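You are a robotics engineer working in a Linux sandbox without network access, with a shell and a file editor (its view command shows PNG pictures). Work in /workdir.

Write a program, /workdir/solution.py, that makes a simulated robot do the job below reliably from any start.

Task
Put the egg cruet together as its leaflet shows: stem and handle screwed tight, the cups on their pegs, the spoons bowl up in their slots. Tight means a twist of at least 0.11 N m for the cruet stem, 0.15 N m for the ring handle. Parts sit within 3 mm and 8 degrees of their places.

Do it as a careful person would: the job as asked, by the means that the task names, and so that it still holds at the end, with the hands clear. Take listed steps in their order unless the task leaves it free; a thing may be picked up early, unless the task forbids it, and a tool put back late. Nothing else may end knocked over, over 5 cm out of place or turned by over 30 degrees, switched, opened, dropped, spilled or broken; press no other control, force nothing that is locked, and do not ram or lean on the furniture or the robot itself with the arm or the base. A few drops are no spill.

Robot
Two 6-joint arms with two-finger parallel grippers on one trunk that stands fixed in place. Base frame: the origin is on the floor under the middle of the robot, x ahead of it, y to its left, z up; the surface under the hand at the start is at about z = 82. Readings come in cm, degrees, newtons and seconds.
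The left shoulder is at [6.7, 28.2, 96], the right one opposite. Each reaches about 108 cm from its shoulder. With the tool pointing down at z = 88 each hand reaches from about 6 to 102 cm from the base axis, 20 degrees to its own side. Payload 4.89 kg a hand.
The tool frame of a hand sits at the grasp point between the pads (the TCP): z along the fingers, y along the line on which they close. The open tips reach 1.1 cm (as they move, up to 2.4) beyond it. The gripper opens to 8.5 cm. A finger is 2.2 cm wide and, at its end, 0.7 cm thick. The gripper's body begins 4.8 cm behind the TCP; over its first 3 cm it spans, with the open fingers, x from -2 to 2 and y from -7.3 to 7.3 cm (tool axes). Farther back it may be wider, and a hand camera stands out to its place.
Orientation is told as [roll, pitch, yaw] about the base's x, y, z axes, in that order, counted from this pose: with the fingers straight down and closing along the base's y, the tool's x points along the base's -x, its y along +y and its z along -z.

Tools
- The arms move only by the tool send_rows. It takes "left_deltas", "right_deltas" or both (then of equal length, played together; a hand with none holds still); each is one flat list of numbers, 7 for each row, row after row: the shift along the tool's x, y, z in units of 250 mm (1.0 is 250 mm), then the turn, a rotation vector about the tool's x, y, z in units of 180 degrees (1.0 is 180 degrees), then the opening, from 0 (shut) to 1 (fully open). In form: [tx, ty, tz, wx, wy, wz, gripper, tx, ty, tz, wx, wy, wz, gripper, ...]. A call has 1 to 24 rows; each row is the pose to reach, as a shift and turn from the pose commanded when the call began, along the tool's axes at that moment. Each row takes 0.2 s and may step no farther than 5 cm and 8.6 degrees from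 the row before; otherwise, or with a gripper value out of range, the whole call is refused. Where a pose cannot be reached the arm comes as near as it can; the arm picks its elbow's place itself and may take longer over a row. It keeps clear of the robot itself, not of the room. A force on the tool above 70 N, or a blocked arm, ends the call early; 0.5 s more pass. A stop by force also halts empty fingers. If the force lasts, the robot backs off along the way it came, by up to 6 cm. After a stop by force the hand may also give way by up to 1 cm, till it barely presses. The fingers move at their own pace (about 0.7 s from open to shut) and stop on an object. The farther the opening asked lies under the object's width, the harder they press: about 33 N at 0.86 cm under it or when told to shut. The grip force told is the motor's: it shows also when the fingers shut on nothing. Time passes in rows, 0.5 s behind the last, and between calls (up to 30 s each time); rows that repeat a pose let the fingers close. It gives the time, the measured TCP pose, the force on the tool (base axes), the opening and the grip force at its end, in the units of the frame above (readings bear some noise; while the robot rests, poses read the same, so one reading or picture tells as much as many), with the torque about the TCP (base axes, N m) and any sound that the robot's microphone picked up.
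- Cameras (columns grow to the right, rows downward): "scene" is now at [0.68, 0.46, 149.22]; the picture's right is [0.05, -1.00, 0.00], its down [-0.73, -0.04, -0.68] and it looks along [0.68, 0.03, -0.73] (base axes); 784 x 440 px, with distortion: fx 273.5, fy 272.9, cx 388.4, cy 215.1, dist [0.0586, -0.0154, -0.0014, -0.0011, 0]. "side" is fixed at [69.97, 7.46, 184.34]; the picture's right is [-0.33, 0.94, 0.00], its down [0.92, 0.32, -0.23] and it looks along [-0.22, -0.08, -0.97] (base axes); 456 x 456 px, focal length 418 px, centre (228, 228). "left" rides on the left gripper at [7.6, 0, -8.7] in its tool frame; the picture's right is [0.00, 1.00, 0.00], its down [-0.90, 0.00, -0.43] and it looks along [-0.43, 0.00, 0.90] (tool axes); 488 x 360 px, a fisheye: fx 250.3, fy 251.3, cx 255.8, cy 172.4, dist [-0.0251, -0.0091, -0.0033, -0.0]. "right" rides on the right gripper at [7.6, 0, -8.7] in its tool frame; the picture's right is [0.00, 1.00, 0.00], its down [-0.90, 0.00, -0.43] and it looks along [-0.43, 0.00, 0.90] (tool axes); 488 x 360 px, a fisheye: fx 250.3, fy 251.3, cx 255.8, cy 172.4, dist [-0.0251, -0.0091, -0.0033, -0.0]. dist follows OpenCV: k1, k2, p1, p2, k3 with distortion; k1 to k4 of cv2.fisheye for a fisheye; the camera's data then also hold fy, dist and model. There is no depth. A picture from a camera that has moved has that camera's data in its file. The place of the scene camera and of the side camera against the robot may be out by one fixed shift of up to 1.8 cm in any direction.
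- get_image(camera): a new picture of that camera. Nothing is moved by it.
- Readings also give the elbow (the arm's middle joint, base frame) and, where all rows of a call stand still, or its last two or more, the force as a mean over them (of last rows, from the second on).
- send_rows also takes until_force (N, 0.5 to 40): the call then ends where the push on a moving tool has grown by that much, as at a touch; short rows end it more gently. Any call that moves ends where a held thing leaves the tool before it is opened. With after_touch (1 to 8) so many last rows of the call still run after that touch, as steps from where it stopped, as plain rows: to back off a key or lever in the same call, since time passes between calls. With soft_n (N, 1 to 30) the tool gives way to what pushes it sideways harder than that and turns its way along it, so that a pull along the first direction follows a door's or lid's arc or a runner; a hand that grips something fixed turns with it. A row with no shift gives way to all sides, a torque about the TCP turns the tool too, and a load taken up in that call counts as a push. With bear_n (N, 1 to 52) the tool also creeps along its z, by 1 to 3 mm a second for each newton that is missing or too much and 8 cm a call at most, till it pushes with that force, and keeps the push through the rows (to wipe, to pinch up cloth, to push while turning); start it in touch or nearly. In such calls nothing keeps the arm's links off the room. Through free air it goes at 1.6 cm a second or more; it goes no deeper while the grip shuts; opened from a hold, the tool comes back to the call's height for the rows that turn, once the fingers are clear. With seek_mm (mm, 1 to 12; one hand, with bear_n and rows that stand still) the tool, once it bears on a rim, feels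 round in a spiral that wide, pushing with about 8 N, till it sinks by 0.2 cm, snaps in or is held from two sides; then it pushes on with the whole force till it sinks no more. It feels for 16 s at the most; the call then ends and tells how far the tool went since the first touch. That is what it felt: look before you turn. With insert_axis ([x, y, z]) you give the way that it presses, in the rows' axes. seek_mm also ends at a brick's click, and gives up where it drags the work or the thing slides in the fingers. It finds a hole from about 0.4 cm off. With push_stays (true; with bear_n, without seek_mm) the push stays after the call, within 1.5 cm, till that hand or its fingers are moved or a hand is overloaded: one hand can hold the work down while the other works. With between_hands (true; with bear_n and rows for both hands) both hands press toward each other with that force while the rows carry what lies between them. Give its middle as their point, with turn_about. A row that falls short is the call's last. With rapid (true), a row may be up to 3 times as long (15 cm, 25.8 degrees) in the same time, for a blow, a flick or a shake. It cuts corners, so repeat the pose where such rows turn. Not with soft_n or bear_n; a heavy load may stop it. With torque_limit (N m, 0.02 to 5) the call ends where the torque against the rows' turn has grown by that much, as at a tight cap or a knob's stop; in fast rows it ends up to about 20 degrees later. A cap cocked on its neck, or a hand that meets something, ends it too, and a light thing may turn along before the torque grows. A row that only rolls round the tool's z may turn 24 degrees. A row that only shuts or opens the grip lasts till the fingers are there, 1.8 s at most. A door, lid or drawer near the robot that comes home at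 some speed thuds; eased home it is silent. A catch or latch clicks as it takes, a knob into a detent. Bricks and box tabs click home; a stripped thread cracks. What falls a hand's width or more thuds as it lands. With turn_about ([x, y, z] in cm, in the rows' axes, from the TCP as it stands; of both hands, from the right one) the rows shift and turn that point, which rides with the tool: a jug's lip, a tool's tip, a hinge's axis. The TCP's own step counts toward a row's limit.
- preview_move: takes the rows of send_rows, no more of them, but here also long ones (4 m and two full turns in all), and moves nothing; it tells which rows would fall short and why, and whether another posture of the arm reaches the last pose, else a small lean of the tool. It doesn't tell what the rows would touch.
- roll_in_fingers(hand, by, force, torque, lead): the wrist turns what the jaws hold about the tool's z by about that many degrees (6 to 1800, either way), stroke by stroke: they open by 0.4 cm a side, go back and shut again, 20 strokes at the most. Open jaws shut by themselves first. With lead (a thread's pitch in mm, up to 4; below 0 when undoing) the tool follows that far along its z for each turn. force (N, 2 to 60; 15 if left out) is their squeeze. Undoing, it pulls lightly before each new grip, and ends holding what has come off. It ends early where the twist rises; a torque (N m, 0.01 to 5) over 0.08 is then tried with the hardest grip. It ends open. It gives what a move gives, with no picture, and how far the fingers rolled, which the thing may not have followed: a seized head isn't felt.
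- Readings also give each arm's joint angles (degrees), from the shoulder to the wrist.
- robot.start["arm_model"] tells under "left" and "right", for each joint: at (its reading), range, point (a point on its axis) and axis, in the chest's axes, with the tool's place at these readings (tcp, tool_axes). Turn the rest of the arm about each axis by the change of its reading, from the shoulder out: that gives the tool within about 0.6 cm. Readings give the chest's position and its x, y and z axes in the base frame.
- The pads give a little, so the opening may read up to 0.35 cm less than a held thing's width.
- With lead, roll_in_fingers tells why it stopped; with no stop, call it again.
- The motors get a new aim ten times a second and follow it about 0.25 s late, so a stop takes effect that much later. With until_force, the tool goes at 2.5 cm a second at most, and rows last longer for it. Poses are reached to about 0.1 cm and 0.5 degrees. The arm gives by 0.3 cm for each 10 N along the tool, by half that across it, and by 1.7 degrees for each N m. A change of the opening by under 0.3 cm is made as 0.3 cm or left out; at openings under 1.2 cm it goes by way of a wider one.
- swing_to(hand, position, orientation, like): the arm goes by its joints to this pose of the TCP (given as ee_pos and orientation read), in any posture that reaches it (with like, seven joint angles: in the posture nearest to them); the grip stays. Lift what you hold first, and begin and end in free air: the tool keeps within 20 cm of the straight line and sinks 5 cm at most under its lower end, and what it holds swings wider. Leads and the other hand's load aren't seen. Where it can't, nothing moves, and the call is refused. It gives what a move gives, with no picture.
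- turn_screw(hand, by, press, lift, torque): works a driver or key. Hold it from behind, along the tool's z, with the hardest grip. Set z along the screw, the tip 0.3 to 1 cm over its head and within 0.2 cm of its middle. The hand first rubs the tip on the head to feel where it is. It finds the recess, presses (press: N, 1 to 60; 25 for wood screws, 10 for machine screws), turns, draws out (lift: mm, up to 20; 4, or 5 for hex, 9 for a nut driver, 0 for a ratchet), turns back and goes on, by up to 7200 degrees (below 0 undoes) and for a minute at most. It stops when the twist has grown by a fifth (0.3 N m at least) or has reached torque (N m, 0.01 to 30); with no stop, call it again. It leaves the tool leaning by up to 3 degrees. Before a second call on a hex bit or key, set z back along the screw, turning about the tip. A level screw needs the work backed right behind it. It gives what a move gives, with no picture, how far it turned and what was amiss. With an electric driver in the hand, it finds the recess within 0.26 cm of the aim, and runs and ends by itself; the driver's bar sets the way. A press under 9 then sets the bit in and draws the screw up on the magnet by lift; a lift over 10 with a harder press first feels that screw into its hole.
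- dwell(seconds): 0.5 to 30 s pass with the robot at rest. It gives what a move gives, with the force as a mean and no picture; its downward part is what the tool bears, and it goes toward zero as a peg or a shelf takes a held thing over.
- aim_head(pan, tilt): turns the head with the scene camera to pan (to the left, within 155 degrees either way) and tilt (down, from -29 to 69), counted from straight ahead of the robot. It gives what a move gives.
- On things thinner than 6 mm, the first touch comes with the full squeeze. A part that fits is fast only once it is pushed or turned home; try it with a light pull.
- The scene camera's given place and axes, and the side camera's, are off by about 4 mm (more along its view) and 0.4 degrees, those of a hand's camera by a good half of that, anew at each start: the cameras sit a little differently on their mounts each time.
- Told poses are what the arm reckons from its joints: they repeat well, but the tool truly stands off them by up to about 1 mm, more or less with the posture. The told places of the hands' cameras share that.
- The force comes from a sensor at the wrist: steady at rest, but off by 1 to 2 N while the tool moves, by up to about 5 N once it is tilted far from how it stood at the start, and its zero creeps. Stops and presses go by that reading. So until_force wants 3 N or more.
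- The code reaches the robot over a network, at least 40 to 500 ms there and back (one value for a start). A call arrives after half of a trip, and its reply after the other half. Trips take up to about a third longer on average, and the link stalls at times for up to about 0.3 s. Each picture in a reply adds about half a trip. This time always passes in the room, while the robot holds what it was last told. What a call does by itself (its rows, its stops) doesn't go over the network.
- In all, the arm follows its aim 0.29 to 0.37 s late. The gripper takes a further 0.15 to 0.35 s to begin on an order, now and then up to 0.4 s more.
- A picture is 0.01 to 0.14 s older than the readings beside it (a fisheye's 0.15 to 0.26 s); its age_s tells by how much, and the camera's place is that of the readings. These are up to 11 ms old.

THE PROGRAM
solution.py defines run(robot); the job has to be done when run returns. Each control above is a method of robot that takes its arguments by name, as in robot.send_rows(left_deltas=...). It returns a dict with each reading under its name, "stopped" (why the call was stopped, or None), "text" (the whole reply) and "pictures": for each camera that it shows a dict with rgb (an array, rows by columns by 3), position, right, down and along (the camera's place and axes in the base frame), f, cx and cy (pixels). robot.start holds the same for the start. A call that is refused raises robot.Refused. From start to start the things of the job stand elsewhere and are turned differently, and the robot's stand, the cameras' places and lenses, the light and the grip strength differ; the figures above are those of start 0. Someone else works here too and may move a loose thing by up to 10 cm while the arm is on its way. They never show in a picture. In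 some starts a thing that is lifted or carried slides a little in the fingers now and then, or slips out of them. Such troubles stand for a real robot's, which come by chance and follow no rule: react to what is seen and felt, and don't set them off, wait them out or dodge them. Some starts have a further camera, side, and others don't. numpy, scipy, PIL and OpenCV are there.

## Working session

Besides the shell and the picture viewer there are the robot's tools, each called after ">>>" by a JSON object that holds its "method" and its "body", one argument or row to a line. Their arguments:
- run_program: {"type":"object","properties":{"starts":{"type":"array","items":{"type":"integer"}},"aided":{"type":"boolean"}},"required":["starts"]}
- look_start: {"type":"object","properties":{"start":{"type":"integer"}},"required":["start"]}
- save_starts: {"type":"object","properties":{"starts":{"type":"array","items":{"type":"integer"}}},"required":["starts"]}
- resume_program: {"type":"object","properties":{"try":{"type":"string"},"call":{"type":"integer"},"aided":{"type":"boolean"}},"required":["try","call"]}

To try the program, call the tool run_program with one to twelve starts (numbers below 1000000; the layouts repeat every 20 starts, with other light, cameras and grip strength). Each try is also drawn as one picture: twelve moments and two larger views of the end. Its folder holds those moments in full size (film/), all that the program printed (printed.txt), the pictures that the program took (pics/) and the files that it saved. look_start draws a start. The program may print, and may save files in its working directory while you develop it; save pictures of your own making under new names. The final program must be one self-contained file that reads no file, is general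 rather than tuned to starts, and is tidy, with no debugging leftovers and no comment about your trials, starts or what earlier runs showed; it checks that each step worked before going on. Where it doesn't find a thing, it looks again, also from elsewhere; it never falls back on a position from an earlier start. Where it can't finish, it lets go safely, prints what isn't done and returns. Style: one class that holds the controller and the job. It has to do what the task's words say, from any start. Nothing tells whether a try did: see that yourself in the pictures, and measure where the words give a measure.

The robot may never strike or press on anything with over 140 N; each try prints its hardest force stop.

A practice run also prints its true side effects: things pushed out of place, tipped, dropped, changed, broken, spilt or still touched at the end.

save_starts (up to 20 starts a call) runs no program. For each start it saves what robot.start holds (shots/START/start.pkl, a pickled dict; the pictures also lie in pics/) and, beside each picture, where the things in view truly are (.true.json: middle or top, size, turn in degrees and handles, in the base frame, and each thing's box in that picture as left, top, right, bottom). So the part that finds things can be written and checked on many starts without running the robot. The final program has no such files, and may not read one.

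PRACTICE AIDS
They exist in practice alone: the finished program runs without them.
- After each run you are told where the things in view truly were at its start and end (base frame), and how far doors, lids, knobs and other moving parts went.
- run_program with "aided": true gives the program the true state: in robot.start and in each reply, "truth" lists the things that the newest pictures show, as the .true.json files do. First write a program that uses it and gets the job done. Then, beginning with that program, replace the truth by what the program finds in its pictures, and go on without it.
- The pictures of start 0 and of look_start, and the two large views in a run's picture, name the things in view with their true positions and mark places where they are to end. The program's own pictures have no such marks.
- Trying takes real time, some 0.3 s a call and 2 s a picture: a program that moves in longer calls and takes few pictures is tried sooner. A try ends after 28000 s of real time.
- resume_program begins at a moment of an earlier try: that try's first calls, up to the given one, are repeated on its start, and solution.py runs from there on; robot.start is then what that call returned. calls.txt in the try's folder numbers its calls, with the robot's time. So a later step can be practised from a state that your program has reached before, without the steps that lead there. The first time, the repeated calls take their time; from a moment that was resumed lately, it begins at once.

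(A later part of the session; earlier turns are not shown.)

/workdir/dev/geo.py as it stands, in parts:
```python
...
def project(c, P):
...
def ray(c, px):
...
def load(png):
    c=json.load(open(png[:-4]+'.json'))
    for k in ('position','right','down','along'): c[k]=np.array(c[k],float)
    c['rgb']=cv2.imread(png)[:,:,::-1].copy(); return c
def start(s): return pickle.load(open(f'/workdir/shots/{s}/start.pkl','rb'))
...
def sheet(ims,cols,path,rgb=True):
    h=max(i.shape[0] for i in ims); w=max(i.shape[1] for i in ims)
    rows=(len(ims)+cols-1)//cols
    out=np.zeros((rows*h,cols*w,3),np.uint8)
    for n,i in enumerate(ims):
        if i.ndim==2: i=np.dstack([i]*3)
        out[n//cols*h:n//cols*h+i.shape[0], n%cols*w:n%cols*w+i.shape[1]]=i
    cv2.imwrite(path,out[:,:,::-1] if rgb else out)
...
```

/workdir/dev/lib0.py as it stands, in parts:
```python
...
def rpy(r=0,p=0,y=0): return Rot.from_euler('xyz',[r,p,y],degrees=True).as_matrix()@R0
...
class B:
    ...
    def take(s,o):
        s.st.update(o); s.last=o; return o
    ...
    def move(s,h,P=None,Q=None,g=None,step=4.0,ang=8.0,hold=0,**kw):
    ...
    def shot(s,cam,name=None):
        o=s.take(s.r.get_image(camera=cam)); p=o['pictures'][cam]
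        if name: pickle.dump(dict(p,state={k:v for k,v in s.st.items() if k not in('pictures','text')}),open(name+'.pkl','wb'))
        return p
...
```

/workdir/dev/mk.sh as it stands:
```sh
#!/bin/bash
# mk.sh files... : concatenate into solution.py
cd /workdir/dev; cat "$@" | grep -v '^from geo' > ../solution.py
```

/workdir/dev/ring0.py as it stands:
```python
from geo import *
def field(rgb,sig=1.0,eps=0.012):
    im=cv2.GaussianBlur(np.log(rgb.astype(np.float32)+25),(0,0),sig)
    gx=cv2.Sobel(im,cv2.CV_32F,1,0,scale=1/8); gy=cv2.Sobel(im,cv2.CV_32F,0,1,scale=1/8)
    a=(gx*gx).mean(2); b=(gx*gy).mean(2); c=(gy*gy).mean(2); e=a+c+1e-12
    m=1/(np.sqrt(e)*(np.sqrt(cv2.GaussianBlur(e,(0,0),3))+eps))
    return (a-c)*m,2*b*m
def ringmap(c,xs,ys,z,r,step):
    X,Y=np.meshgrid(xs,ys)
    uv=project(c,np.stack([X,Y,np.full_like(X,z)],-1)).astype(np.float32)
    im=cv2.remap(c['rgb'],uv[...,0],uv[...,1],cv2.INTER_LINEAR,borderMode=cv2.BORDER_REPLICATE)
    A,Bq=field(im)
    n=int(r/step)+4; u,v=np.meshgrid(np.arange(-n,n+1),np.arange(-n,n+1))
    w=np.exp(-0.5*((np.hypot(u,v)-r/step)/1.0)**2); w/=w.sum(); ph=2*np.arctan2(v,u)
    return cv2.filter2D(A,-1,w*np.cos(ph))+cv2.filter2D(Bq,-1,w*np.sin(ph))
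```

```bash
cd /workdir/dev; cat > t_grip.py <<'EOF'
from geo import *
from scipy.optimize import least_squares
from scipy.sparse import lil_matrix
from scipy import ndimage as ni
np.set_printoptions(suppress=True,precision=3,linewidth=200)
base=dict(start(0)['pictures']['left'])
A0=np.array([[0,1,0],[-0.9028,0,-0.4301],[-0.4301,0,0.9028]]).T; A0/=np.linalg.norm(A0,axis=0); P0=np.array([7.568,0.11,-8.66])
def cam(x):
    c=dict(base); c['position']=P0+A0@x[:3]; c['right'],c['down'],c['along']=(A0@Rot.from_rotvec(np.radians(x[3:6])).as_matrix()).T; return c
px=[((1337,228),(1395,395),-1.1),((1350,112),(1334,195),None),((1362,97),(1404,97),1.1),((1485,183),(1542,275),0.8),((1418,441),(1334,569),1.75),((1551,510),(1472,671),1.75),
((1593,510),(1628,682),-1.3),((1768,350),(1863,585),1.3),((1138,519),(1206,515),1.6),((1038,541),(1112,523),1.6),((1616,326),(1660,329),0.8)]
c=cam(np.array([0.006,-0.118,-0.1,0.08,0.23,-0.24]))
LN=[]
for a,b,x in px:
    e=[]
    for p in (a,b):
        d=ray(c,[(p[0]+.5)/4-.5,(p[1]+.5)/4-.5+185])
        t=(x-c['position'][0])/d[0] if x is not None else (1.1-c['position'][2])/d[2]
        e.append(c['position']+t*d)
    LN.append(e)
LN=np.array(LN); SG=np.array([1,-1,-1,-1,-1,-1,1,-1,-1,-1,-1]); 
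NP=[10,6,3,6,10,10,10,14,5,5,3]
def pts(LN):
    P=[];T=[];S=[];K=[]
    for k,(a,b) in enumerate(LN):
        for m in (1,-1):
            M=np.array([1,m,1]); t=np.linspace(0,1,NP[k])[:,None]
            P.append((a+(b-a)*t)*M); T.append(np.tile((b-a)*M,(NP[k],1))); K+= [k]*NP[k]; S+=[m]*NP[k]
    return np.vstack(P),np.vstack(T),np.array(K),np.array(S)
def proj(x,P,T):
    c=cam(x); u=project(c,P); t=project(c,P+0.01*T)-u; t/=np.linalg.norm(t,axis=1,keepdims=True)
    return u,np.stack([-t[:,1],t[:,0]],1)
def prof(g,u,n,s):
    q=u[:,None]+n[:,None]*s[None,:,None]
    return ni.map_coordinates(g,[q[...,1],q[...,0]],order=1,mode='nearest')
IM=[]
for s in (1,3,8,11,14):
    for h in ('left','right'):
        IM.append(((s,h,'m'),np.median([load(f)['rgb'].mean(2) for f in sorted(glob.glob(f'../runs/005_start{s}/pics/*{h}.png'))[1:]],0)))
for s in range(40):
    for h in ('left','right'): IM.append(((s,h),start(s)['pictures'][h]['rgb'].mean(2)))
P,T,K,S=pts(LN); u,n=proj(np.array([0.006,-0.118,-0.1,0.08,0.23,-0.24]),P,T)
p=prof(IM[1][1],u,n,np.array([-2.,2])); sg=np.array([np.sign(((p[:,1]-p[:,0])*S)[K==k].sum()) for k in range(len(LN))]); print('sign',sg); SG=sg[K]*S
def measure(g,x,P,T,rng):
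    u,n=proj(x,P,T); n=n*SG[:,None]; s=np.arange(-rng-1,rng+1.01,0.25)
    gs=cv2.GaussianBlur(g.astype(np.float32),(0,0),0.8)
    d=prof(gs,u,n,s+0.75)-prof(gs,u,n,s-0.75); inner=prof(gs,u,n,s-2.5)
    w=d/(inner+15); i=np.clip(w.argmax(1),6,len(s)-7); r=np.arange(len(u))
    j=i[:,None]+np.arange(-2,7); j=j[r,d[r[:,None],j].argmax(1)]
    jj=np.clip(j[:,None]+np.arange(-5,6),0,len(s)-1); ww=np.maximum(d[r[:,None],jj]-0.6*d[r,j][:,None],0)+1e-9
    off=(ww*s[jj]).sum(1)/ww.sum(1)
    return u+n*off[:,None],d[r,j]>12
def res(x,P,T,m):
    u,n=proj(x,P,T); return ((m-u)*n).sum(1)*SG-x[6]
def fit(g,P,T,x=None):
    st=[(24,6),(12,3),(6,1.5),(3,.5),(2,.3)] if x is None else [(2,.3)]
    if x is None: x=np.zeros(7)
    for rng,sc in st:
        m,ok=measure(g,x,P,T,rng)
        x=least_squares(lambda x:np.r_[res(x,P,T,m)[ok],x[:3]/0.3*sc/3,x[3:]/0.3*sc/3],x,loss='soft_l1' if sc>1 else 'cauchy',f_scale=sc).x
    return x,m,ok
if __name__=='__main__':
  X=[None]*len(IM)
  for it in range(4):
    P,T,K,S=pts(LN); F=[fit(g,P,T,None if it in(0,2) else X[i]) for i,(_,g) in enumerate(IM)]
    X=np.array([f[0] for f in F]); q=np.array([(abs(res(f[0],P,T,f[1]))<0.5)[f[2]].mean() for f in F]); print(it,np.percentile(q,[0,10,50,90]))
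    use=np.where(q>0.8*np.median(q))[0]
    D=LN[:,1]-LN[:,0]; D/=np.linalg.norm(D,axis=1,keepdims=True); Bv=np.array([np.linalg.svd(d[None])[2][1:] for d in D])
    def unpack(v): return LN+np.einsum('kea,kaj->kej',v[:44].reshape(-1,2,2),Bv),v[44:].reshape(-1,7)
    def R(v):
        L,Xs=unpack(v); P,T,_,_=pts(L); out=[]
        for x,i in zip(Xs,use):
            e=res(x,P,T,F[i][1])*F[i][2]; out.append(np.sign(e)*np.sqrt(np.log1p((e/0.25)**2))); out.append(x[:6]/np.r_[.2,.2,.2,.2,.2,.2]*0.3)
        out.append(np.r_[L[0,:,0]+1.1,L[0,:,1]-4.26,L[1,:,2]-1.1,L[1,:,1]-4.26,L[2,:,0]-1.1,L[2,:,2]-1.1]/0.03); out.append(v[:44]/1.0)
        return np.concatenate(out)
    n=len(P)+6; sp=lil_matrix((len(use)*n+12+44,44+7*len(use)),dtype=int); sp[:,:44]=1
    for a in range(len(use)): sp[a*n:(a+1)*n,44+7*a:51+7*a]=1
    v=np.r_[np.zeros(44),X[use].ravel()]
    from scipy.optimize._numdiff import approx_derivative
    for _ in range(8):
        J=approx_derivative(R,v,method='2-point',abs_step=1e-6,sparsity=sp.tocsr()); r=R(v); H=(J.T@J).toarray()
        v=v-np.linalg.solve(H+1e-3*np.eye(len(v)),J.T@r)
    LN,Xs=unpack(v); X[use]=Xs
    print(len(use),'mean L',X[use][use%2==0].mean(0),'R',X[use][use%2==1].mean(0),'std',X[use].std(0))
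  print(LN.reshape(-1,6))
  P,T,K,S=pts(LN); E=np.array([np.where(F[i][2],res(X[i],P,T,F[i][1]),np.nan) for i in use]); print('mad',np.array([np.nanmedian(abs(E[:,K==k])) for k in range(len(LN))]))
  for i in range(10):
    j=[a for a,(k,_) in enumerate(IM) if k==IM[i][0][:2]][0]; o=A0.T@(P0-np.array([7.568,.11,-8.53 if i%2==0 else -8.785]))
    print(IM[i][0],X[i]+np.r_[o,0,0,0,0],'single-median',X[j]-X[i])
  np.save('LN.npy',LN)
EOF
time python3 t_grip.py
```

```text
sign [ 1.  1. -1. -1.  1. -1.  1. -1. -1. -1. -1.]
0 [0.485 0.574 0.64  0.694]
89 mean L [-0.077  0.005 -0.093  0.017  0.148  0.071 -1.151] R [-0.11  -0.047 -0.108 -0.006  0.132 -0.036 -1.076] std [0.145 0.132 0.273 0.133 0.146 0.147 0.13 ]
1 [0.803 0.871 0.914 0.957]
90 mean L [-0.078  0.001 -0.081  0.02   0.156  0.076 -1.073] R [-0.111 -0.054 -0.092 -0.01   0.138 -0.03  -1.001] std [0.145 0.132 0.272 0.138 0.144 0.146 0.13 ]
2 [0.809 0.882 0.932 0.963]
90 mean L [-0.078  0.001 -0.08   0.017  0.154  0.073 -1.07 ] R [-0.11  -0.052 -0.091 -0.006  0.133 -0.035 -0.999] std [0.145 0.131 0.271 0.135 0.144 0.146 0.13 ]
3 [0.809 0.873 0.929 0.964]
90 mean L [-0.078  0.001 -0.075  0.018  0.155  0.074 -1.035] R [-0.111 -0.053 -0.087 -0.006  0.134 -0.034 -0.964] std [0.145 0.132 0.272 0.135 0.144 0.145 0.129]
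[[-1.068  4.275  1.188 -1.078  4.275 -1.835]
 [ 0.89   4.237  1.135 -0.435  4.222  1.137]
 [ 1.059  4.319  1.066  1.073  4.882  1.075]
 [ 0.784  5.692 -0.346  0.739  5.727 -1.975]
 [ 1.632  3.155 -4.61   1.685  2.284 -5.639]
 [ 1.736  4.053 -5.506  1.757  3.061 -6.657]
 [-1.179  6.259 -3.84  -1.263  6.015 -6.157]
 [ 1.231  7.544 -4.094  1.18   7.199 -7.065]
 [ 1.07   0.936 -4.772  1.081  1.419 -4.778]
 [ 1.069  0.206 -4.932  1.054  0.715 -4.785]
 [ 0.798  6.111 -2.995  0.696  6.646 -3.099]]
mad [0.109 0.131 0.167 0.121 0.101 0.081 0.104 0.091 0.117 0.078 0.168]
(1, 'left', 'm') [-0.363  0.115 -0.543  0.22   0.323  0.141 -1.132] single-median [ 0.006  0.002  0.004 -0.025 -0.033 -0.012 -0.086]
(1, 'right', 'm') [-0.062 -0.127 -0.31   0.202  0.339 -0.085 -0.718] single-median [ 0.    -0.003  0.002 -0.025 -0.014 -0.013  0.007]
(3, 'left', 'm') [ 0.081  0.198  0.119  0.055  0.19  -0.172 -1.022] single-median [-0.002 -0.002  0.003 -0.042  0.009 -0.011 -0.069]
(3, 'right', 'm') [ 0.05   0.169  0.403 -0.148  0.385  0.1   -1.194] single-median [ 0.003 -0.008  0.008 -0.074 -0.014 -0.002 -0.051]
(8, 'left', 'm') [ 0.176 -0.225 -0.19  -0.095  0.086  0.096 -0.854] single-median [ 0.004  0.004  0.     0.018 -0.017  0.017 -0.054]
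(8, 'right', 'm') [-0.369 -0.166  0.127 -0.134 -0.293  0.053 -0.814] single-median [ 0.001  0.009 -0.004  0.073 -0.001  0.006  0.001]
(11, 'left', 'm') [ 0.026  0.136 -0.497  0.044  0.22   0.414 -0.994] single-median [ 0.001 -0.002  0.001 -0.024  0.007  0.034 -0.025]
(11, 'right', 'm') [-0.122 -0.041  0.243  0.013  0.274  0.139 -0.93 ] single-median [ 0.006 -0.001  0.002 -0.01  -0.043 -0.025 -0.028]
(14, 'left', 'm') [-0.338 -0.008 -0.167  0.12   0.138  0.127 -0.978] single-median [-0.001 -0.004  0.002 -0.039 -0.009 -0.005 -0.072]
(14, 'right', 'm') [-0.037 -0.163 -0.328 -0.137  0.21  -0.196 -0.923] single-median [ 0.009  0.026 -0.016  0.24  -0.082 -0.007 -0.016]
real	0m45.835s
user	0m45.436s
sys	0m0.496s
```

```bash
cd /workdir/dev; cat > e4.py <<'EOF'
def find_base(pics):
    step=0.3; xs=np.arange(25,110,step); ys=np.arange(-70,60,step); tot=0
    for k in ('scene','left','right'):
        tot=tot+cv2.GaussianBlur(cv2.dilate(ringmap(pics[k],xs,ys,83.2,9.0,step),np.ones((5,5))),(0,0),1)
    j,i=np.unravel_index(tot.argmax(),tot.shape); return np.array([xs[i],ys[j],0])
def run(robot):
    b=B(robot); c=find_base(robot.start['pictures'])
    b.move('right',c+[-10,-45,112]); n=0; f=open('log.txt','w')
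    for h,sg in (('left',1),('right',-1)):
        for z,yaws in ((102,(0,90,-180,-90)),(92,(-90,-180,90,0))):
            for yaw in yaws:
                y=yaw*sg
                cur=b.st[h+'_orientation'][2]*sg
                if cur>135: cur-=360
                for a in np.linspace(cur,yaw,int(abs(cur-yaw)//100)+2)[1:]: b.move(h,c+[0,0,z],rpy(0,0,a*sg))
                if n<3:
                    for k in range(4):
                        p=b.shot(h); print(b.st['t'],p['position'],p['right'],p['along'],b.st[h+'_ee_pos'],b.st[h+'_orientation'],file=f)
                        b.take(robot.dwell(seconds=0.5))
                b.take(robot.dwell(seconds=1.0)); b.shot(h,'%s_%d'%(h,n)); n+=1
        b.move(h,c+[0,0,104],rpy(0,0,0))
        b.move(h,c+[-10,45*sg,112],rpy(0,0,0))
    f.close()
EOF
./mk.sh geo0.py ring0.py lib0.py e4.py
```

```text
(no output)
```

>>> {"method": "run_program", "body": {
  "starts": [0,5,9]
}}

```text
start 0: the program ran to its end; ended at 127 s after 85 calls; force stops 0; side effects: none; picture: runs/007_start0/film.png
truly, at the start (base frame, cm): plated egg cup middle [66.6, -19.1, 85.6], turned -89.0 degrees; plated egg cup middle [66.7, -26.7, 85.6], turned -89.0 degrees; plated egg cup middle [63.1, -40.5, 84.6], turned -68.0 degrees; plated egg cup middle [60.6, -19.2, 85.6], turned -89.0 degrees; plated egg cup middle [66.3, -32.8, 85.6], turned 174.0 degrees; plated egg cup middle [60.8, -34.4, 85.6], turned -89.0 degrees; slotted spoon plate middle [54.9, 15.3, 83.7], turned -84.0 degrees; gilt collar middle [57.9, 33.5, 83.6], turned 67.0 degrees; egg spoon middle [61.8, 34.3, 88.6], turned -84.0 degrees; egg spoon middle [62.2, 30.3, 88.6], turned -84.0 degrees; egg spoon middle [62.6, 26.4, 88.6], turned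 -84.0 degrees; egg spoon middle [63.0, 22.4, 88.6], turned -84.0 degrees; egg spoon middle [63.4, 18.4, 88.6], turned -84.0 degrees; egg spoon middle [63.8, 14.4, 88.6], turned -84.0 degrees; cruet stem middle [52.2, 34.4, 88.6], turned -84.0 degrees; ring handle middle [58.4, 24.6, 83.6], turned -85.0 degrees
truly, at the end (base frame, cm): plated egg cup middle [66.6, -19.1, 85.6], turned -89.0 degrees; plated egg cup middle [66.7, -26.7, 85.6], turned -89.0 degrees; plated egg cup middle [63.1, -40.5, 84.6], turned -68.0 degrees; plated egg cup middle [60.6, -19.2, 85.6], turned -89.0 degrees; plated egg cup middle [66.3, -32.8, 85.6], turned 174.0 degrees; plated egg cup middle [60.8, -34.4, 85.6], turned -89.0 degrees; slotted spoon plate middle [54.9, 15.3, 83.7], turned -84.0 degrees; gilt collar middle [57.9, 33.5, 83.6], turned 67.0 degrees; egg spoon middle [61.8, 34.3, 88.6], turned -84.0 degrees; egg spoon middle [62.2, 30.3, 88.6], turned -84.0 degrees; egg spoon middle [62.6, 26.4, 88.6], turned -84.0 degrees; egg spoon middle [63.0, 22.4, 88.6], turned -84.0 degrees; egg spoon middle [63.4, 18.4, 88.6], turned -84.0 degrees; egg spoon middle [63.8, 14.4, 88.6], turned -84.0 degrees; cruet stem middle [52.2, 34.4, 88.6], turned -84.0 degrees; ring handle middle [58.4, 24.6, 83.6], turned -85.0 degrees

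start 5: the program ran to its end; ended at 166 s after 85 calls; force stops 0; side effects: none; picture: runs/007_start5/film.png
truly, at the start (base frame, cm): plated egg cup middle [65.0, -24.5, 85.6], turned -83.0 degrees; plated egg cup middle [65.9, -32.1, 85.6], turned -83.0 degrees; plated egg cup middle [66.9, -39.6, 85.6], turned -83.0 degrees; plated egg cup middle [59.0, -25.3, 85.6], turned -83.0 degrees; plated egg cup middle [60.0, -32.8, 85.6], turned -83.0 degrees; plated egg cup middle [60.9, -40.4, 85.6], turned -83.0 degrees; slotted spoon plate middle [54.0, 11.4, 83.7], turned -87.0 degrees; gilt collar middle [58.8, 23.9, 83.6], turned -113.0 degrees; egg spoon middle [61.9, 30.0, 88.6], turned -87.0 degrees; egg spoon middle [62.1, 26.1, 88.6], turned -87.0 degrees; egg spoon middle [62.3, 22.1, 88.6], turned -87.0 degrees; egg spoon middle [62.5, 18.1, 88.6], turned -87.0 degrees; egg spoon middle [62.7, 14.1, 88.6], turned -87.0 degrees; egg spoon middle [62.9, 10.1, 88.6], turned -87.0 degrees; cruet stem middle [52.3, 30.6, 88.6], turned -87.0 degrees; ring handle middle [50.9, 22.0, 83.8], turned 60.0 degrees
truly, at the end (base frame, cm): plated egg cup middle [65.0, -24.5, 85.6], turned -83.0 degrees; plated egg cup middle [65.9, -32.1, 85.6], turned -83.0 degrees; plated egg cup middle [66.9, -39.6, 85.6], turned -83.0 degrees; plated egg cup middle [59.0, -25.3, 85.6], turned -83.0 degrees; plated egg cup middle [60.0, -32.8, 85.6], turned -83.0 degrees; plated egg cup middle [60.9, -40.4, 85.6], turned -83.0 degrees; slotted spoon plate middle [54.0, 11.4, 83.7], turned -87.0 degrees; gilt collar middle [58.8, 23.9, 83.6], turned -113.0 degrees; egg spoon middle [61.9, 30.0, 88.6], turned -87.0 degrees; egg spoon middle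 [62.1, 26.1, 88.6], turned -87.0 degrees; egg spoon middle [62.3, 22.1, 88.6], turned -87.0 degrees; egg spoon middle [62.5, 18.1, 88.6], turned -87.0 degrees; egg spoon middle [62.7, 14.1, 88.6], turned -87.0 degrees; egg spoon middle [62.9, 10.1, 88.6], turned -87.0 degrees; cruet stem middle [52.3, 30.6, 88.6], turned -87.0 degrees; ring handle middle [50.9, 22.0, 83.8], turned 60.0 degrees

start 9: the program ran to its end; ended at 137 s after 85 calls; force stops 0; side effects: none; picture: runs/007_start9/film.png
truly, at the start (base frame, cm): plated egg cup middle [71.3, -21.7, 85.6], turned -83.0 degrees; plated egg cup middle [72.2, -29.3, 85.6], turned -83.0 degrees; plated egg cup middle [60.5, -31.2, 83.9], turned 96.0 degrees; plated egg cup middle [65.4, -22.4, 85.6], turned -83.0 degrees; plated egg cup middle [70.0, -44.2, 84.6], turned -45.0 degrees; plated egg cup middle [71.4, -36.5, 85.6], turned -10.0 degrees; slotted spoon plate middle [56.7, 12.5, 83.7], turned -83.0 degrees; gilt collar middle [59.3, 24.5, 83.6], turned -70.0 degrees; egg spoon middle [63.3, 31.6, 88.6], turned -83.0 degrees; egg spoon middle [63.7, 27.6, 88.6], turned -83.0 degrees; egg spoon middle [64.2, 23.7, 88.6], turned -83.0 degrees; egg spoon middle [64.7, 19.7, 88.6], turned -83.0 degrees; egg spoon middle [65.1, 15.7, 88.6], turned -83.0 degrees; egg spoon middle [65.6, 11.8, 88.6], turned -83.0 degrees; cruet stem middle [53.7, 31.5, 88.6], turned -83.0 degrees; ring handle middle [54.9, 21.1, 85.8], turned -83.0 degrees
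truly, at the end (base frame, cm): plated egg cup middle [71.3, -21.7, 85.6], turned -83.0 degrees; plated egg cup middle [72.2, -29.3, 85.6], turned -83.0 degrees; plated egg cup middle [60.5, -31.2, 83.9], turned 96.0 degrees; plated egg cup middle [65.4, -22.4, 85.6], turned -83.0 degrees; plated egg cup middle [70.0, -44.2, 84.6], turned -45.0 degrees; plated egg cup middle [71.4, -36.5, 85.6], turned -10.0 degrees; slotted spoon plate middle [56.7, 12.5, 83.7], turned -83.0 degrees; gilt collar middle [59.3, 24.5, 83.6], turned -70.0 degrees; egg spoon middle [63.3, 31.6, 88.6], turned -83.0 degrees; egg spoon middle [63.7, 27.6, 88.6], turned -83.0 degrees; egg spoon middle [64.2, 23.7, 88.6], turned -83.0 degrees; egg spoon middle [64.7, 19.7, 88.6], turned -83.0 degrees; egg spoon middle [65.1, 15.7, 88.6], turned -83.0 degrees; egg spoon middle [65.6, 11.8, 88.6], turned -83.0 degrees; cruet stem middle [53.7, 31.5, 88.6], turned -83.0 degrees; ring handle middle [54.9, 21.1, 85.8], turned -83.0 degrees
```

```bash
cd /workdir
cat runs/007_start5/log.txt; cd dev; python3 -c "
from geo import *
ims=[]
for s,h,n in ((0,'left',0),(0,'left',5),(5,'left',4),(5,'right',8),(9,'right',13),(0,'right',15)):
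    c=pickle.load(open(f'../runs/007_start{s}/{h}_{n}.pkl','rb')); ims.append(cv2.resize(c['rgb'][30:330,90:420],None,fx=1.9,fy=1.9,interpolation=cv2.INTER_CUBIC))
sheet(ims,3,'../v/a.png')
"
```

```text
6.3 [ 53.4   -7.48 110.49] [2.3e-03 1.0e+00 3.0e-04] [ 4.314e-01 -7.000e-04 -9.022e-01] [60.96, -7.6, 101.99] [0.1, 0.0, -0.2]
8.6 [ 53.4   -7.47 110.49] [2.3e-03 1.0e+00 3.0e-04] [ 4.315e-01 -7.000e-04 -9.021e-01] [60.97, -7.59, 101.97] [0.1, -0.1, -0.2]
10.7 [ 53.4   -7.47 110.49] [2.3e-03 1.0e+00 3.0e-04] [ 4.315e-01 -7.000e-04 -9.021e-01] [60.96, -7.59, 101.97] [0.1, -0.1, -0.2]
12.9 [ 53.4   -7.47 110.49] [2.3e-03 1.0e+00 3.0e-04] [ 4.315e-01 -7.000e-04 -9.021e-01] [60.96, -7.59, 101.97] [0.1, -0.1, -0.2]
21.3 [ 60.95 -15.18 110.53] [-1.0e+00 -2.9e-03 -3.0e-04] [-0.001   0.4309 -0.9024] [61.05, -7.58, 102.0] [0.0, -0.1, 90.2]
23.5 [ 60.95 -15.18 110.53] [-1.0e+00 -2.7e-03 -3.0e-04] [-9.000e-04  4.309e-01 -9.024e-01] [61.05, -7.58, 102.0] [0.0, -0.1, 90.1]
25.9 [ 60.95 -15.18 110.53] [-1.0e+00 -2.7e-03 -3.0e-04] [-9.000e-04  4.309e-01 -9.024e-01] [61.05, -7.58, 102.0] [0.0, -0.1, 90.1]
28.1 [ 60.95 -15.18 110.53] [-1.0e+00 -2.7e-03 -3.0e-04] [-9.000e-04  4.309e-01 -9.024e-01] [61.05, -7.58, 102.0] [0.0, -0.1, 90.1]
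43.8 [ 68.55  -7.7  110.54] [ 8.0e-04 -1.0e+00  3.1e-03] [-0.4266 -0.0032 -0.9044] [61.0, -7.63, 102.0] [0.1, 0.3, 180.0]
46.0 [ 68.55  -7.7  110.54] [ 0.0012 -1.      0.0031] [-0.4265 -0.0034 -0.9044] [60.99, -7.63, 102.0] [0.1, 0.2, -180.0]
48.2 [ 68.55  -7.7  110.54] [ 0.0012 -1.      0.0031] [-0.4265 -0.0034 -0.9044] [60.99, -7.63, 102.0] [0.1, 0.2, -180.0]
50.4 [ 68.55  -7.7  110.54] [ 0.0012 -1.      0.0031] [-0.4265 -0.0034 -0.9044] [60.99, -7.63, 102.0] [0.1, 0.2, -180.0]
```

View /workdir/v/a.png

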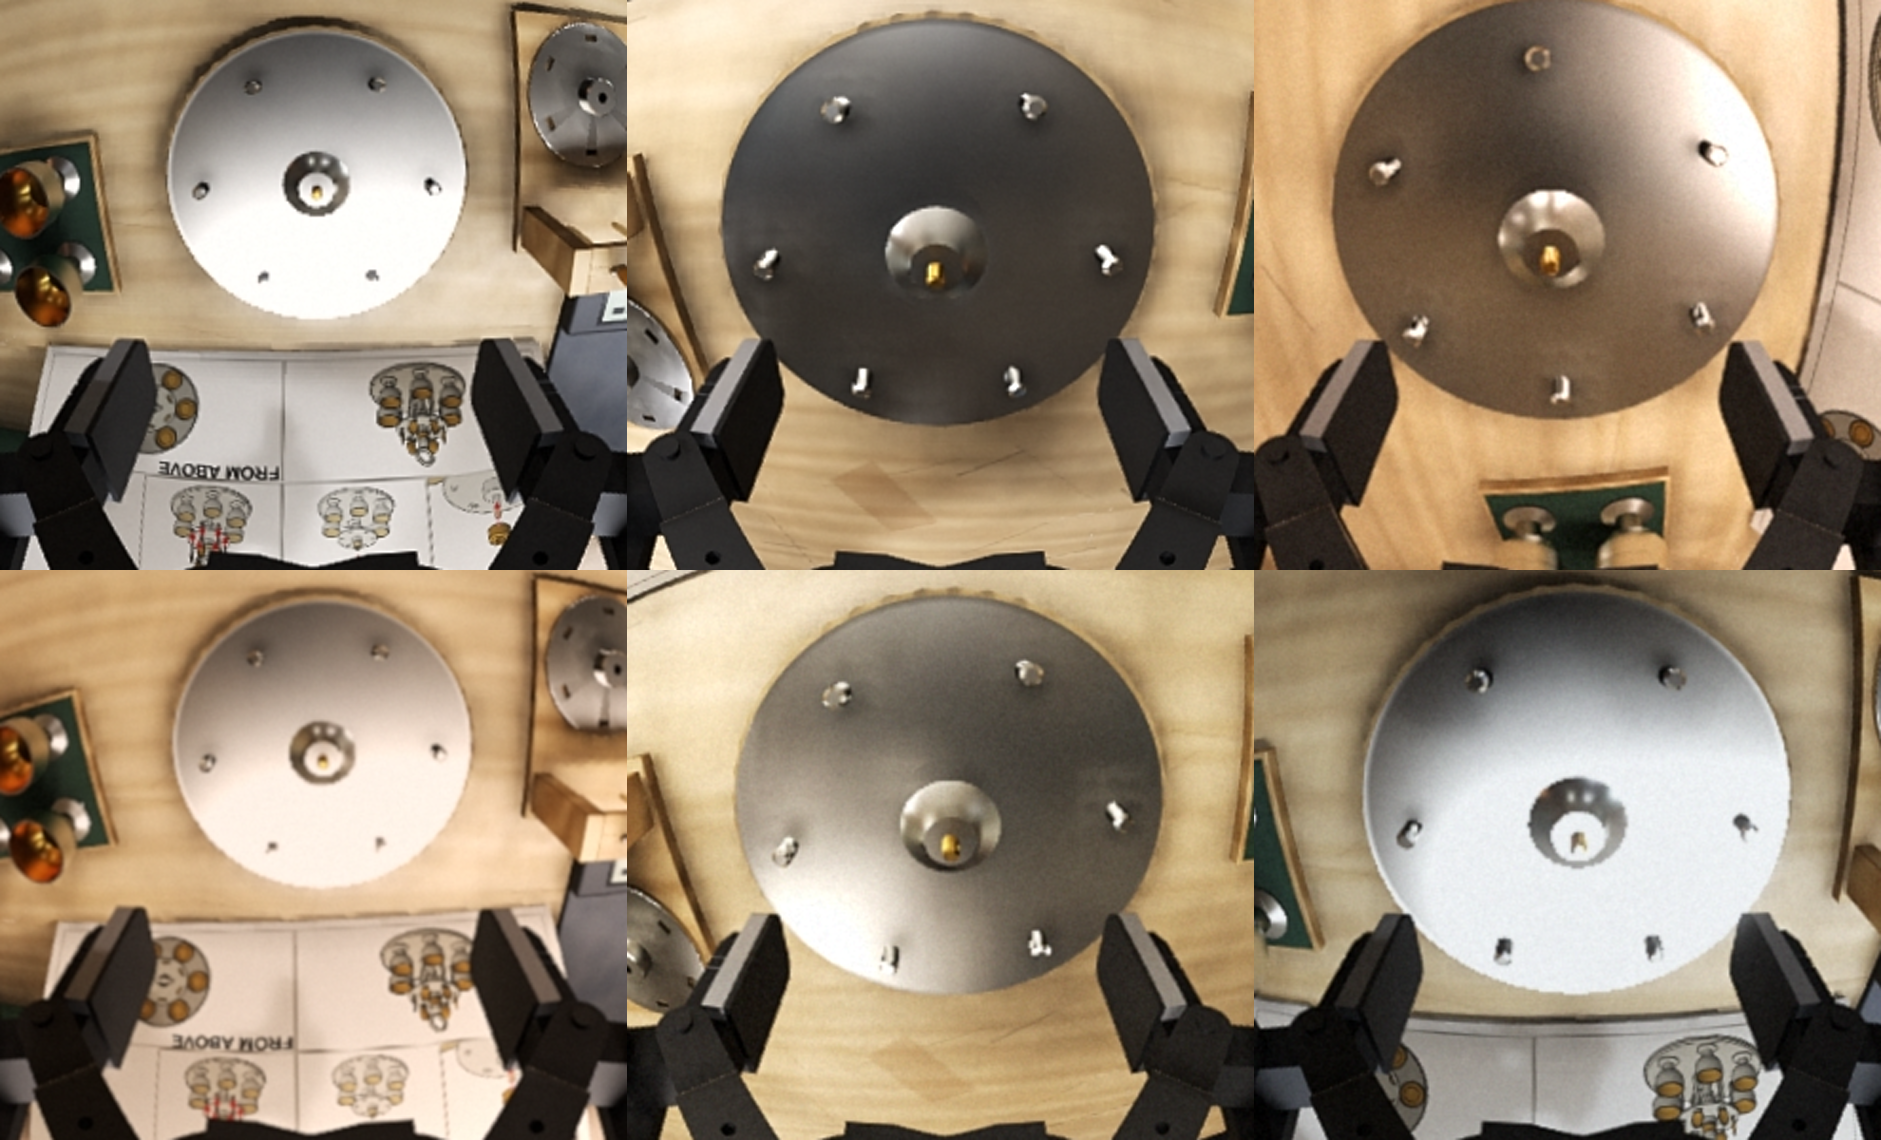

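```bash
cd /workdir/dev; cat > t_gauge.py <<'EOF'
from t_grip import *
import t_grip
LN=np.load('LN.npy'); P,T,K,S=pts(LN)
R0=np.diag([-1.,1.,-1.])
def rpy(r=0,p=0,y=0): return Rot.from_euler('xyz',[r,p,y],degrees=True).as_matrix()@R0
sets=[]
for s in (0,5,9):
    for h in ('left','right'):
        C=[pickle.load(open(f,'rb')) for f in sorted(glob.glob(f'../runs/007_start{s}/{h}_*.pkl'))]
        x,_,_=fit(np.median([c['rgb'].mean(2) for c in C],0),P,T)
        Pt=np.array([7.5665,.0992,-8.5307] if h=='left' else [7.5688,.1203,-8.785])
        for c in C:
            A=np.array([c['right'],c['down'],c['along']]).T; U,_,Vt=np.linalg.svd(A); c['R']=U@Vt@A0.T; c['p']=c['position']-c['R']@Pt
        sets.append((s,h,x,C)); print(s,h,x)
def wcam(c,x,g):
    m=cam(x); G=Rot.from_rotvec(np.radians(g[3:6])).as_matrix(); o=dict(c)
    o['position']=c['p']+c['R']@(G@m['position']+g[:3])
    for k in ('right','down','along'): o[k]=c['R']@G@m[k]
    return o
th=np.linspace(0,2*np.pi,90,endpoint=False); U=np.c_[np.cos(th),np.sin(th),0*th]; TT=np.c_[-np.sin(th),np.cos(th),0*th]
def circ(c,ctr,r,dz,st=1):
    Q=ctr+r*U[::st]+[0,0,dz]; u=project(c,Q); t=project(c,Q+0.01*TT[::st])-u; t/=np.linalg.norm(t,axis=1,keepdims=True); return u,np.stack([-t[:,1],t[:,0]],1)
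def edge(c,u,n,rng):
    s=np.arange(-rng,rng+.01,.25); im=cv2.GaussianBlur(c['rgb'].astype(np.float32),(0,0),.7)
    d=np.sqrt(sum((prof(im[...,k],u,n,s+.6)-prof(im[...,k],u,n,s-.6))**2 for k in range(3)))
    j=d.argmax(1); r=np.arange(len(u)); jj=np.clip(j[:,None]+np.arange(-4,5),0,len(s)-1); w=np.maximum(d[r[:,None],jj]-.6*d[r,j][:,None],0)+1e-9
    ok=(d[r,j]>12)&~((u[:,1]>195)&(abs(u[:,0]-252)>68))&(u[:,1]<300)&(j>1)&(j<len(s)-2)
    return u+n*((w*s[jj]).sum(1)/w.sum(1))[:,None],ok
ctr={0:[61.45,-2.4],5:[60.75,-7.6],9:[64.5,-5.3]}
v=np.r_[np.zeros(3),np.zeros(2),9.0,2.0,0.,1.05,0.9,np.concatenate([np.r_[ctr[s],83.3] for s,*_ in sets]),np.zeros(6)]
def circles(v): return ((v[5],0,1),(v[6],v[7],3),(v[8],v[9],3))
def gauge(v,i): return np.r_[v[0],v[1]+(v[2] if i%2 else 0),0,v[3],v[4],0]
for rng,sc in ((8,2),(5,1),(3,.5),(2,.3),(2,.3)):
    M=[[[edge(wcam(c,x,gauge(v,i)),*circ(wcam(c,x,gauge(v,i)),v[10+3*i:13+3*i],*q),rng if q[0]>5 else min(rng,3)) for q in circles(v)] for c in C] for i,(s,h,x,C) in enumerate(sets)]
    def R(v,split=False):
        out=[]
        for i,(s,h,x,C) in enumerate(sets):
            for c,m in zip(C,M[i]):
                w=wcam(c,x,gauge(v,i))
                for q,(mm,ok) in zip(circles(v),m):
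                    u,n=circ(w,v[10+3*i:13+3*i],*q); out.append((((mm-u)*n).sum(1)-(v[28+i] if q[0]>5 else 0))[ok]*(1 if q[0]>5 or rng<4 else .01))
        return out if split else np.r_[np.concatenate(out),v[28:]]
    v=least_squares(R,v,loss='soft_l1',f_scale=sc).x
    print('gauge x,y,dyR,rx,ry',v[:5],'dims',v[5:10],'med',np.median(abs(R(v))))
print(v[10:28].reshape(-1,3),v[28:])
for i,(s,h,x,C) in enumerate(sets):
    o=[]
    for c,m in zip(C,M[i]):
        w=wcam(c,x,gauge(v,i))
        def r(d): return np.concatenate([(((mm-circ(w,v[10+3*i:13+3*i]+d,*q)[0])*circ(w,v[10+3*i:13+3*i]+d,*q)[1]).sum(1))[ok] for q,(mm,ok) in zip(circles(v),m)])
        o.append(c['R'].T@least_squares(r,np.zeros(3),loss='soft_l1',f_scale=.3).x)
    print(s,h,'mean',np.mean(o,0),'std',np.std(o,0))
EOF
time python3 t_gauge.py
```

```text
sign [ 1.  1. -1. -1.  1. -1.  1. -1. -1. -1. -1.]
0 left [-0.075  0.072  0.189  0.285  0.155  0.165 -0.857]
0 right [-0.308 -0.109 -0.088  0.153  0.073  0.127 -0.899]
5 left [ 0.137  0.028  0.508  0.09   0.368 -0.006 -1.004]
5 right [-0.057  0.073  0.128  0.168  0.102 -0.158 -1.069]
9 left [-0.047  0.118  0.177  0.179  0.155  0.192 -1.032]
9 right [-0.173 -0.155 -0.089 -0.015  0.172  0.002 -0.922]
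gauge x,y,dyR,rx,ry [-0.474 -0.025  0.005 -0.036  0.384] dims [8.542 1.868 0.303 0.994 1.549] med 0.24832242156159046
gauge x,y,dyR,rx,ry [-0.177 -0.013  0.002 -0.042 -0.07 ] dims [ 8.852  1.964 -0.029  1.019  1.236] med 0.09979816779107864
gauge x,y,dyR,rx,ry [-0.104  0.003 -0.002  0.    -0.126] dims [ 8.981  1.988 -0.126  1.015  1.134] med 0.3059019793544163
gauge x,y,dyR,rx,ry [-0.095  0.007 -0.001  0.012 -0.132] dims [ 9.006  1.992 -0.142  1.01   1.12 ] med 0.2792677251395639
gauge x,y,dyR,rx,ry [-0.093  0.008 -0.001  0.013 -0.142] dims [ 9.006  1.993 -0.141  1.01   1.121] med 0.27611594330914235
[[61.513 -2.304 83.444]
 [61.495 -2.32  83.367]
 [60.742 -7.078 83.513]
 [60.78  -7.111 83.369]
 [64.64  -5.368 83.465]
 [64.497 -5.445 83.386]] [ 0.059  0.025 -0.028  0.151 -0.035  0.004]
0 left mean [ 0.002 -0.006 -0.004] std [0.031 0.024 0.054]
0 right mean [-0.    -0.005 -0.003] std [0.03  0.016 0.074]
5 left mean [-0.003 -0.001  0.017] std [0.023 0.026 0.047]
5 right mean [ 0.012 -0.007 -0.023] std [0.019 0.025 0.057]
9 left mean [-0.005 -0.005  0.017] std [0.025 0.026 0.063]
9 right mean [-0.008  0.007  0.001] std [0.017 0.014 0.064]
real	0m21.313s
user	0m23.075s
sys	0m0.568s
```

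```bash
cd /workdir/dev; cat >> t_gauge.py <<'EOF'
ims=[]
for i,n in ((0,5),(2,4),(3,0),(5,7)):
    s,h,x,C=sets[i]; w=wcam(C[n],x,gauge(v,i)); o=v[10+3*i:13+3*i]
    r=np.arange(9.6,8.4,-0.01); a=np.linspace(0,2*np.pi,1200); Aa,Rr=np.meshgrid(a,r)
    Q=o+(Rr*np.cos(Aa))[...,None]*w['R'][:,0]*[1,1,0]+(Rr*np.sin(Aa))[...,None]*w['R'][:,1]*[1,1,0]
    uv=project(w,Q).astype(np.float32); im=cv2.remap(w['rgb'],uv[...,0],uv[...,1],cv2.INTER_CUBIC); im[60,::4]=(255,0,0); ims.append(im)
for i,(s,h,x,C) in enumerate(sets[:4]):
    o=[]
    for c,m in zip(C,M[i]):
        w=wcam(c,x,gauge(v,i))
        def r(d): return np.concatenate([(((mm-circ(w,v[10+3*i:13+3*i]+d,*q)[0])*circ(w,v[10+3*i:13+3*i]+d,*q)[1]).sum(1))[ok] for q,(mm,ok) in zip(circles(v),m)])
        o.append(np.r_[c['p'][2],least_squares(r,np.zeros(3),loss='soft_l1',f_scale=.3).x])
    print(np.round(np.array(o).T,2))
sheet(ims,1,'../v/a.png')
EOF
python3 t_gauge.py | tail -16
```

```text
[[102.02 102.01 101.97 102.    92.05  91.99  91.99  91.99]
 [ -0.05  -0.05   0.04  -0.05  -0.01   0.01   0.02  -0.  ]
 [ -0.     0.04   0.    -0.05   0.     0.01  -0.01  -0.  ]
 [  0.08  -0.08   0.05  -0.08  -0.01   0.     0.01   0.05]]
[[102.01 101.98  91.97  92.03  92.02  92.05 101.97 102.  ]
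 [  0.02  -0.02  -0.01  -0.     0.01   0.01  -0.06  -0.02]
 [  0.01   0.04  -0.01   0.01  -0.01  -0.01  -0.03  -0.03]
 [  0.05  -0.08   0.01   0.01  -0.02   0.02   0.15  -0.11]]
[[101.97 102.01 101.98 101.98  91.98  92.02  91.97  91.99]
 [ -0.02  -0.03   0.04  -0.05  -0.02  -0.    -0.01   0.01]
 [  0.01   0.03   0.03  -0.03  -0.02  -0.01  -0.01   0.02]
 [  0.06  -0.08   0.01  -0.09  -0.02  -0.03  -0.02   0.03]]
[[102.   102.01  91.96  91.98  92.04  92.03 101.91 102.07]
 [  0.04  -0.04   0.01   0.02  -0.01  -0.01  -0.01  -0.02]
 [  0.05   0.02  -0.02   0.     0.01   0.01  -0.01  -0.  ]
 [  0.12  -0.09   0.01   0.03   0.05   0.06   0.03  -0.01]]
```

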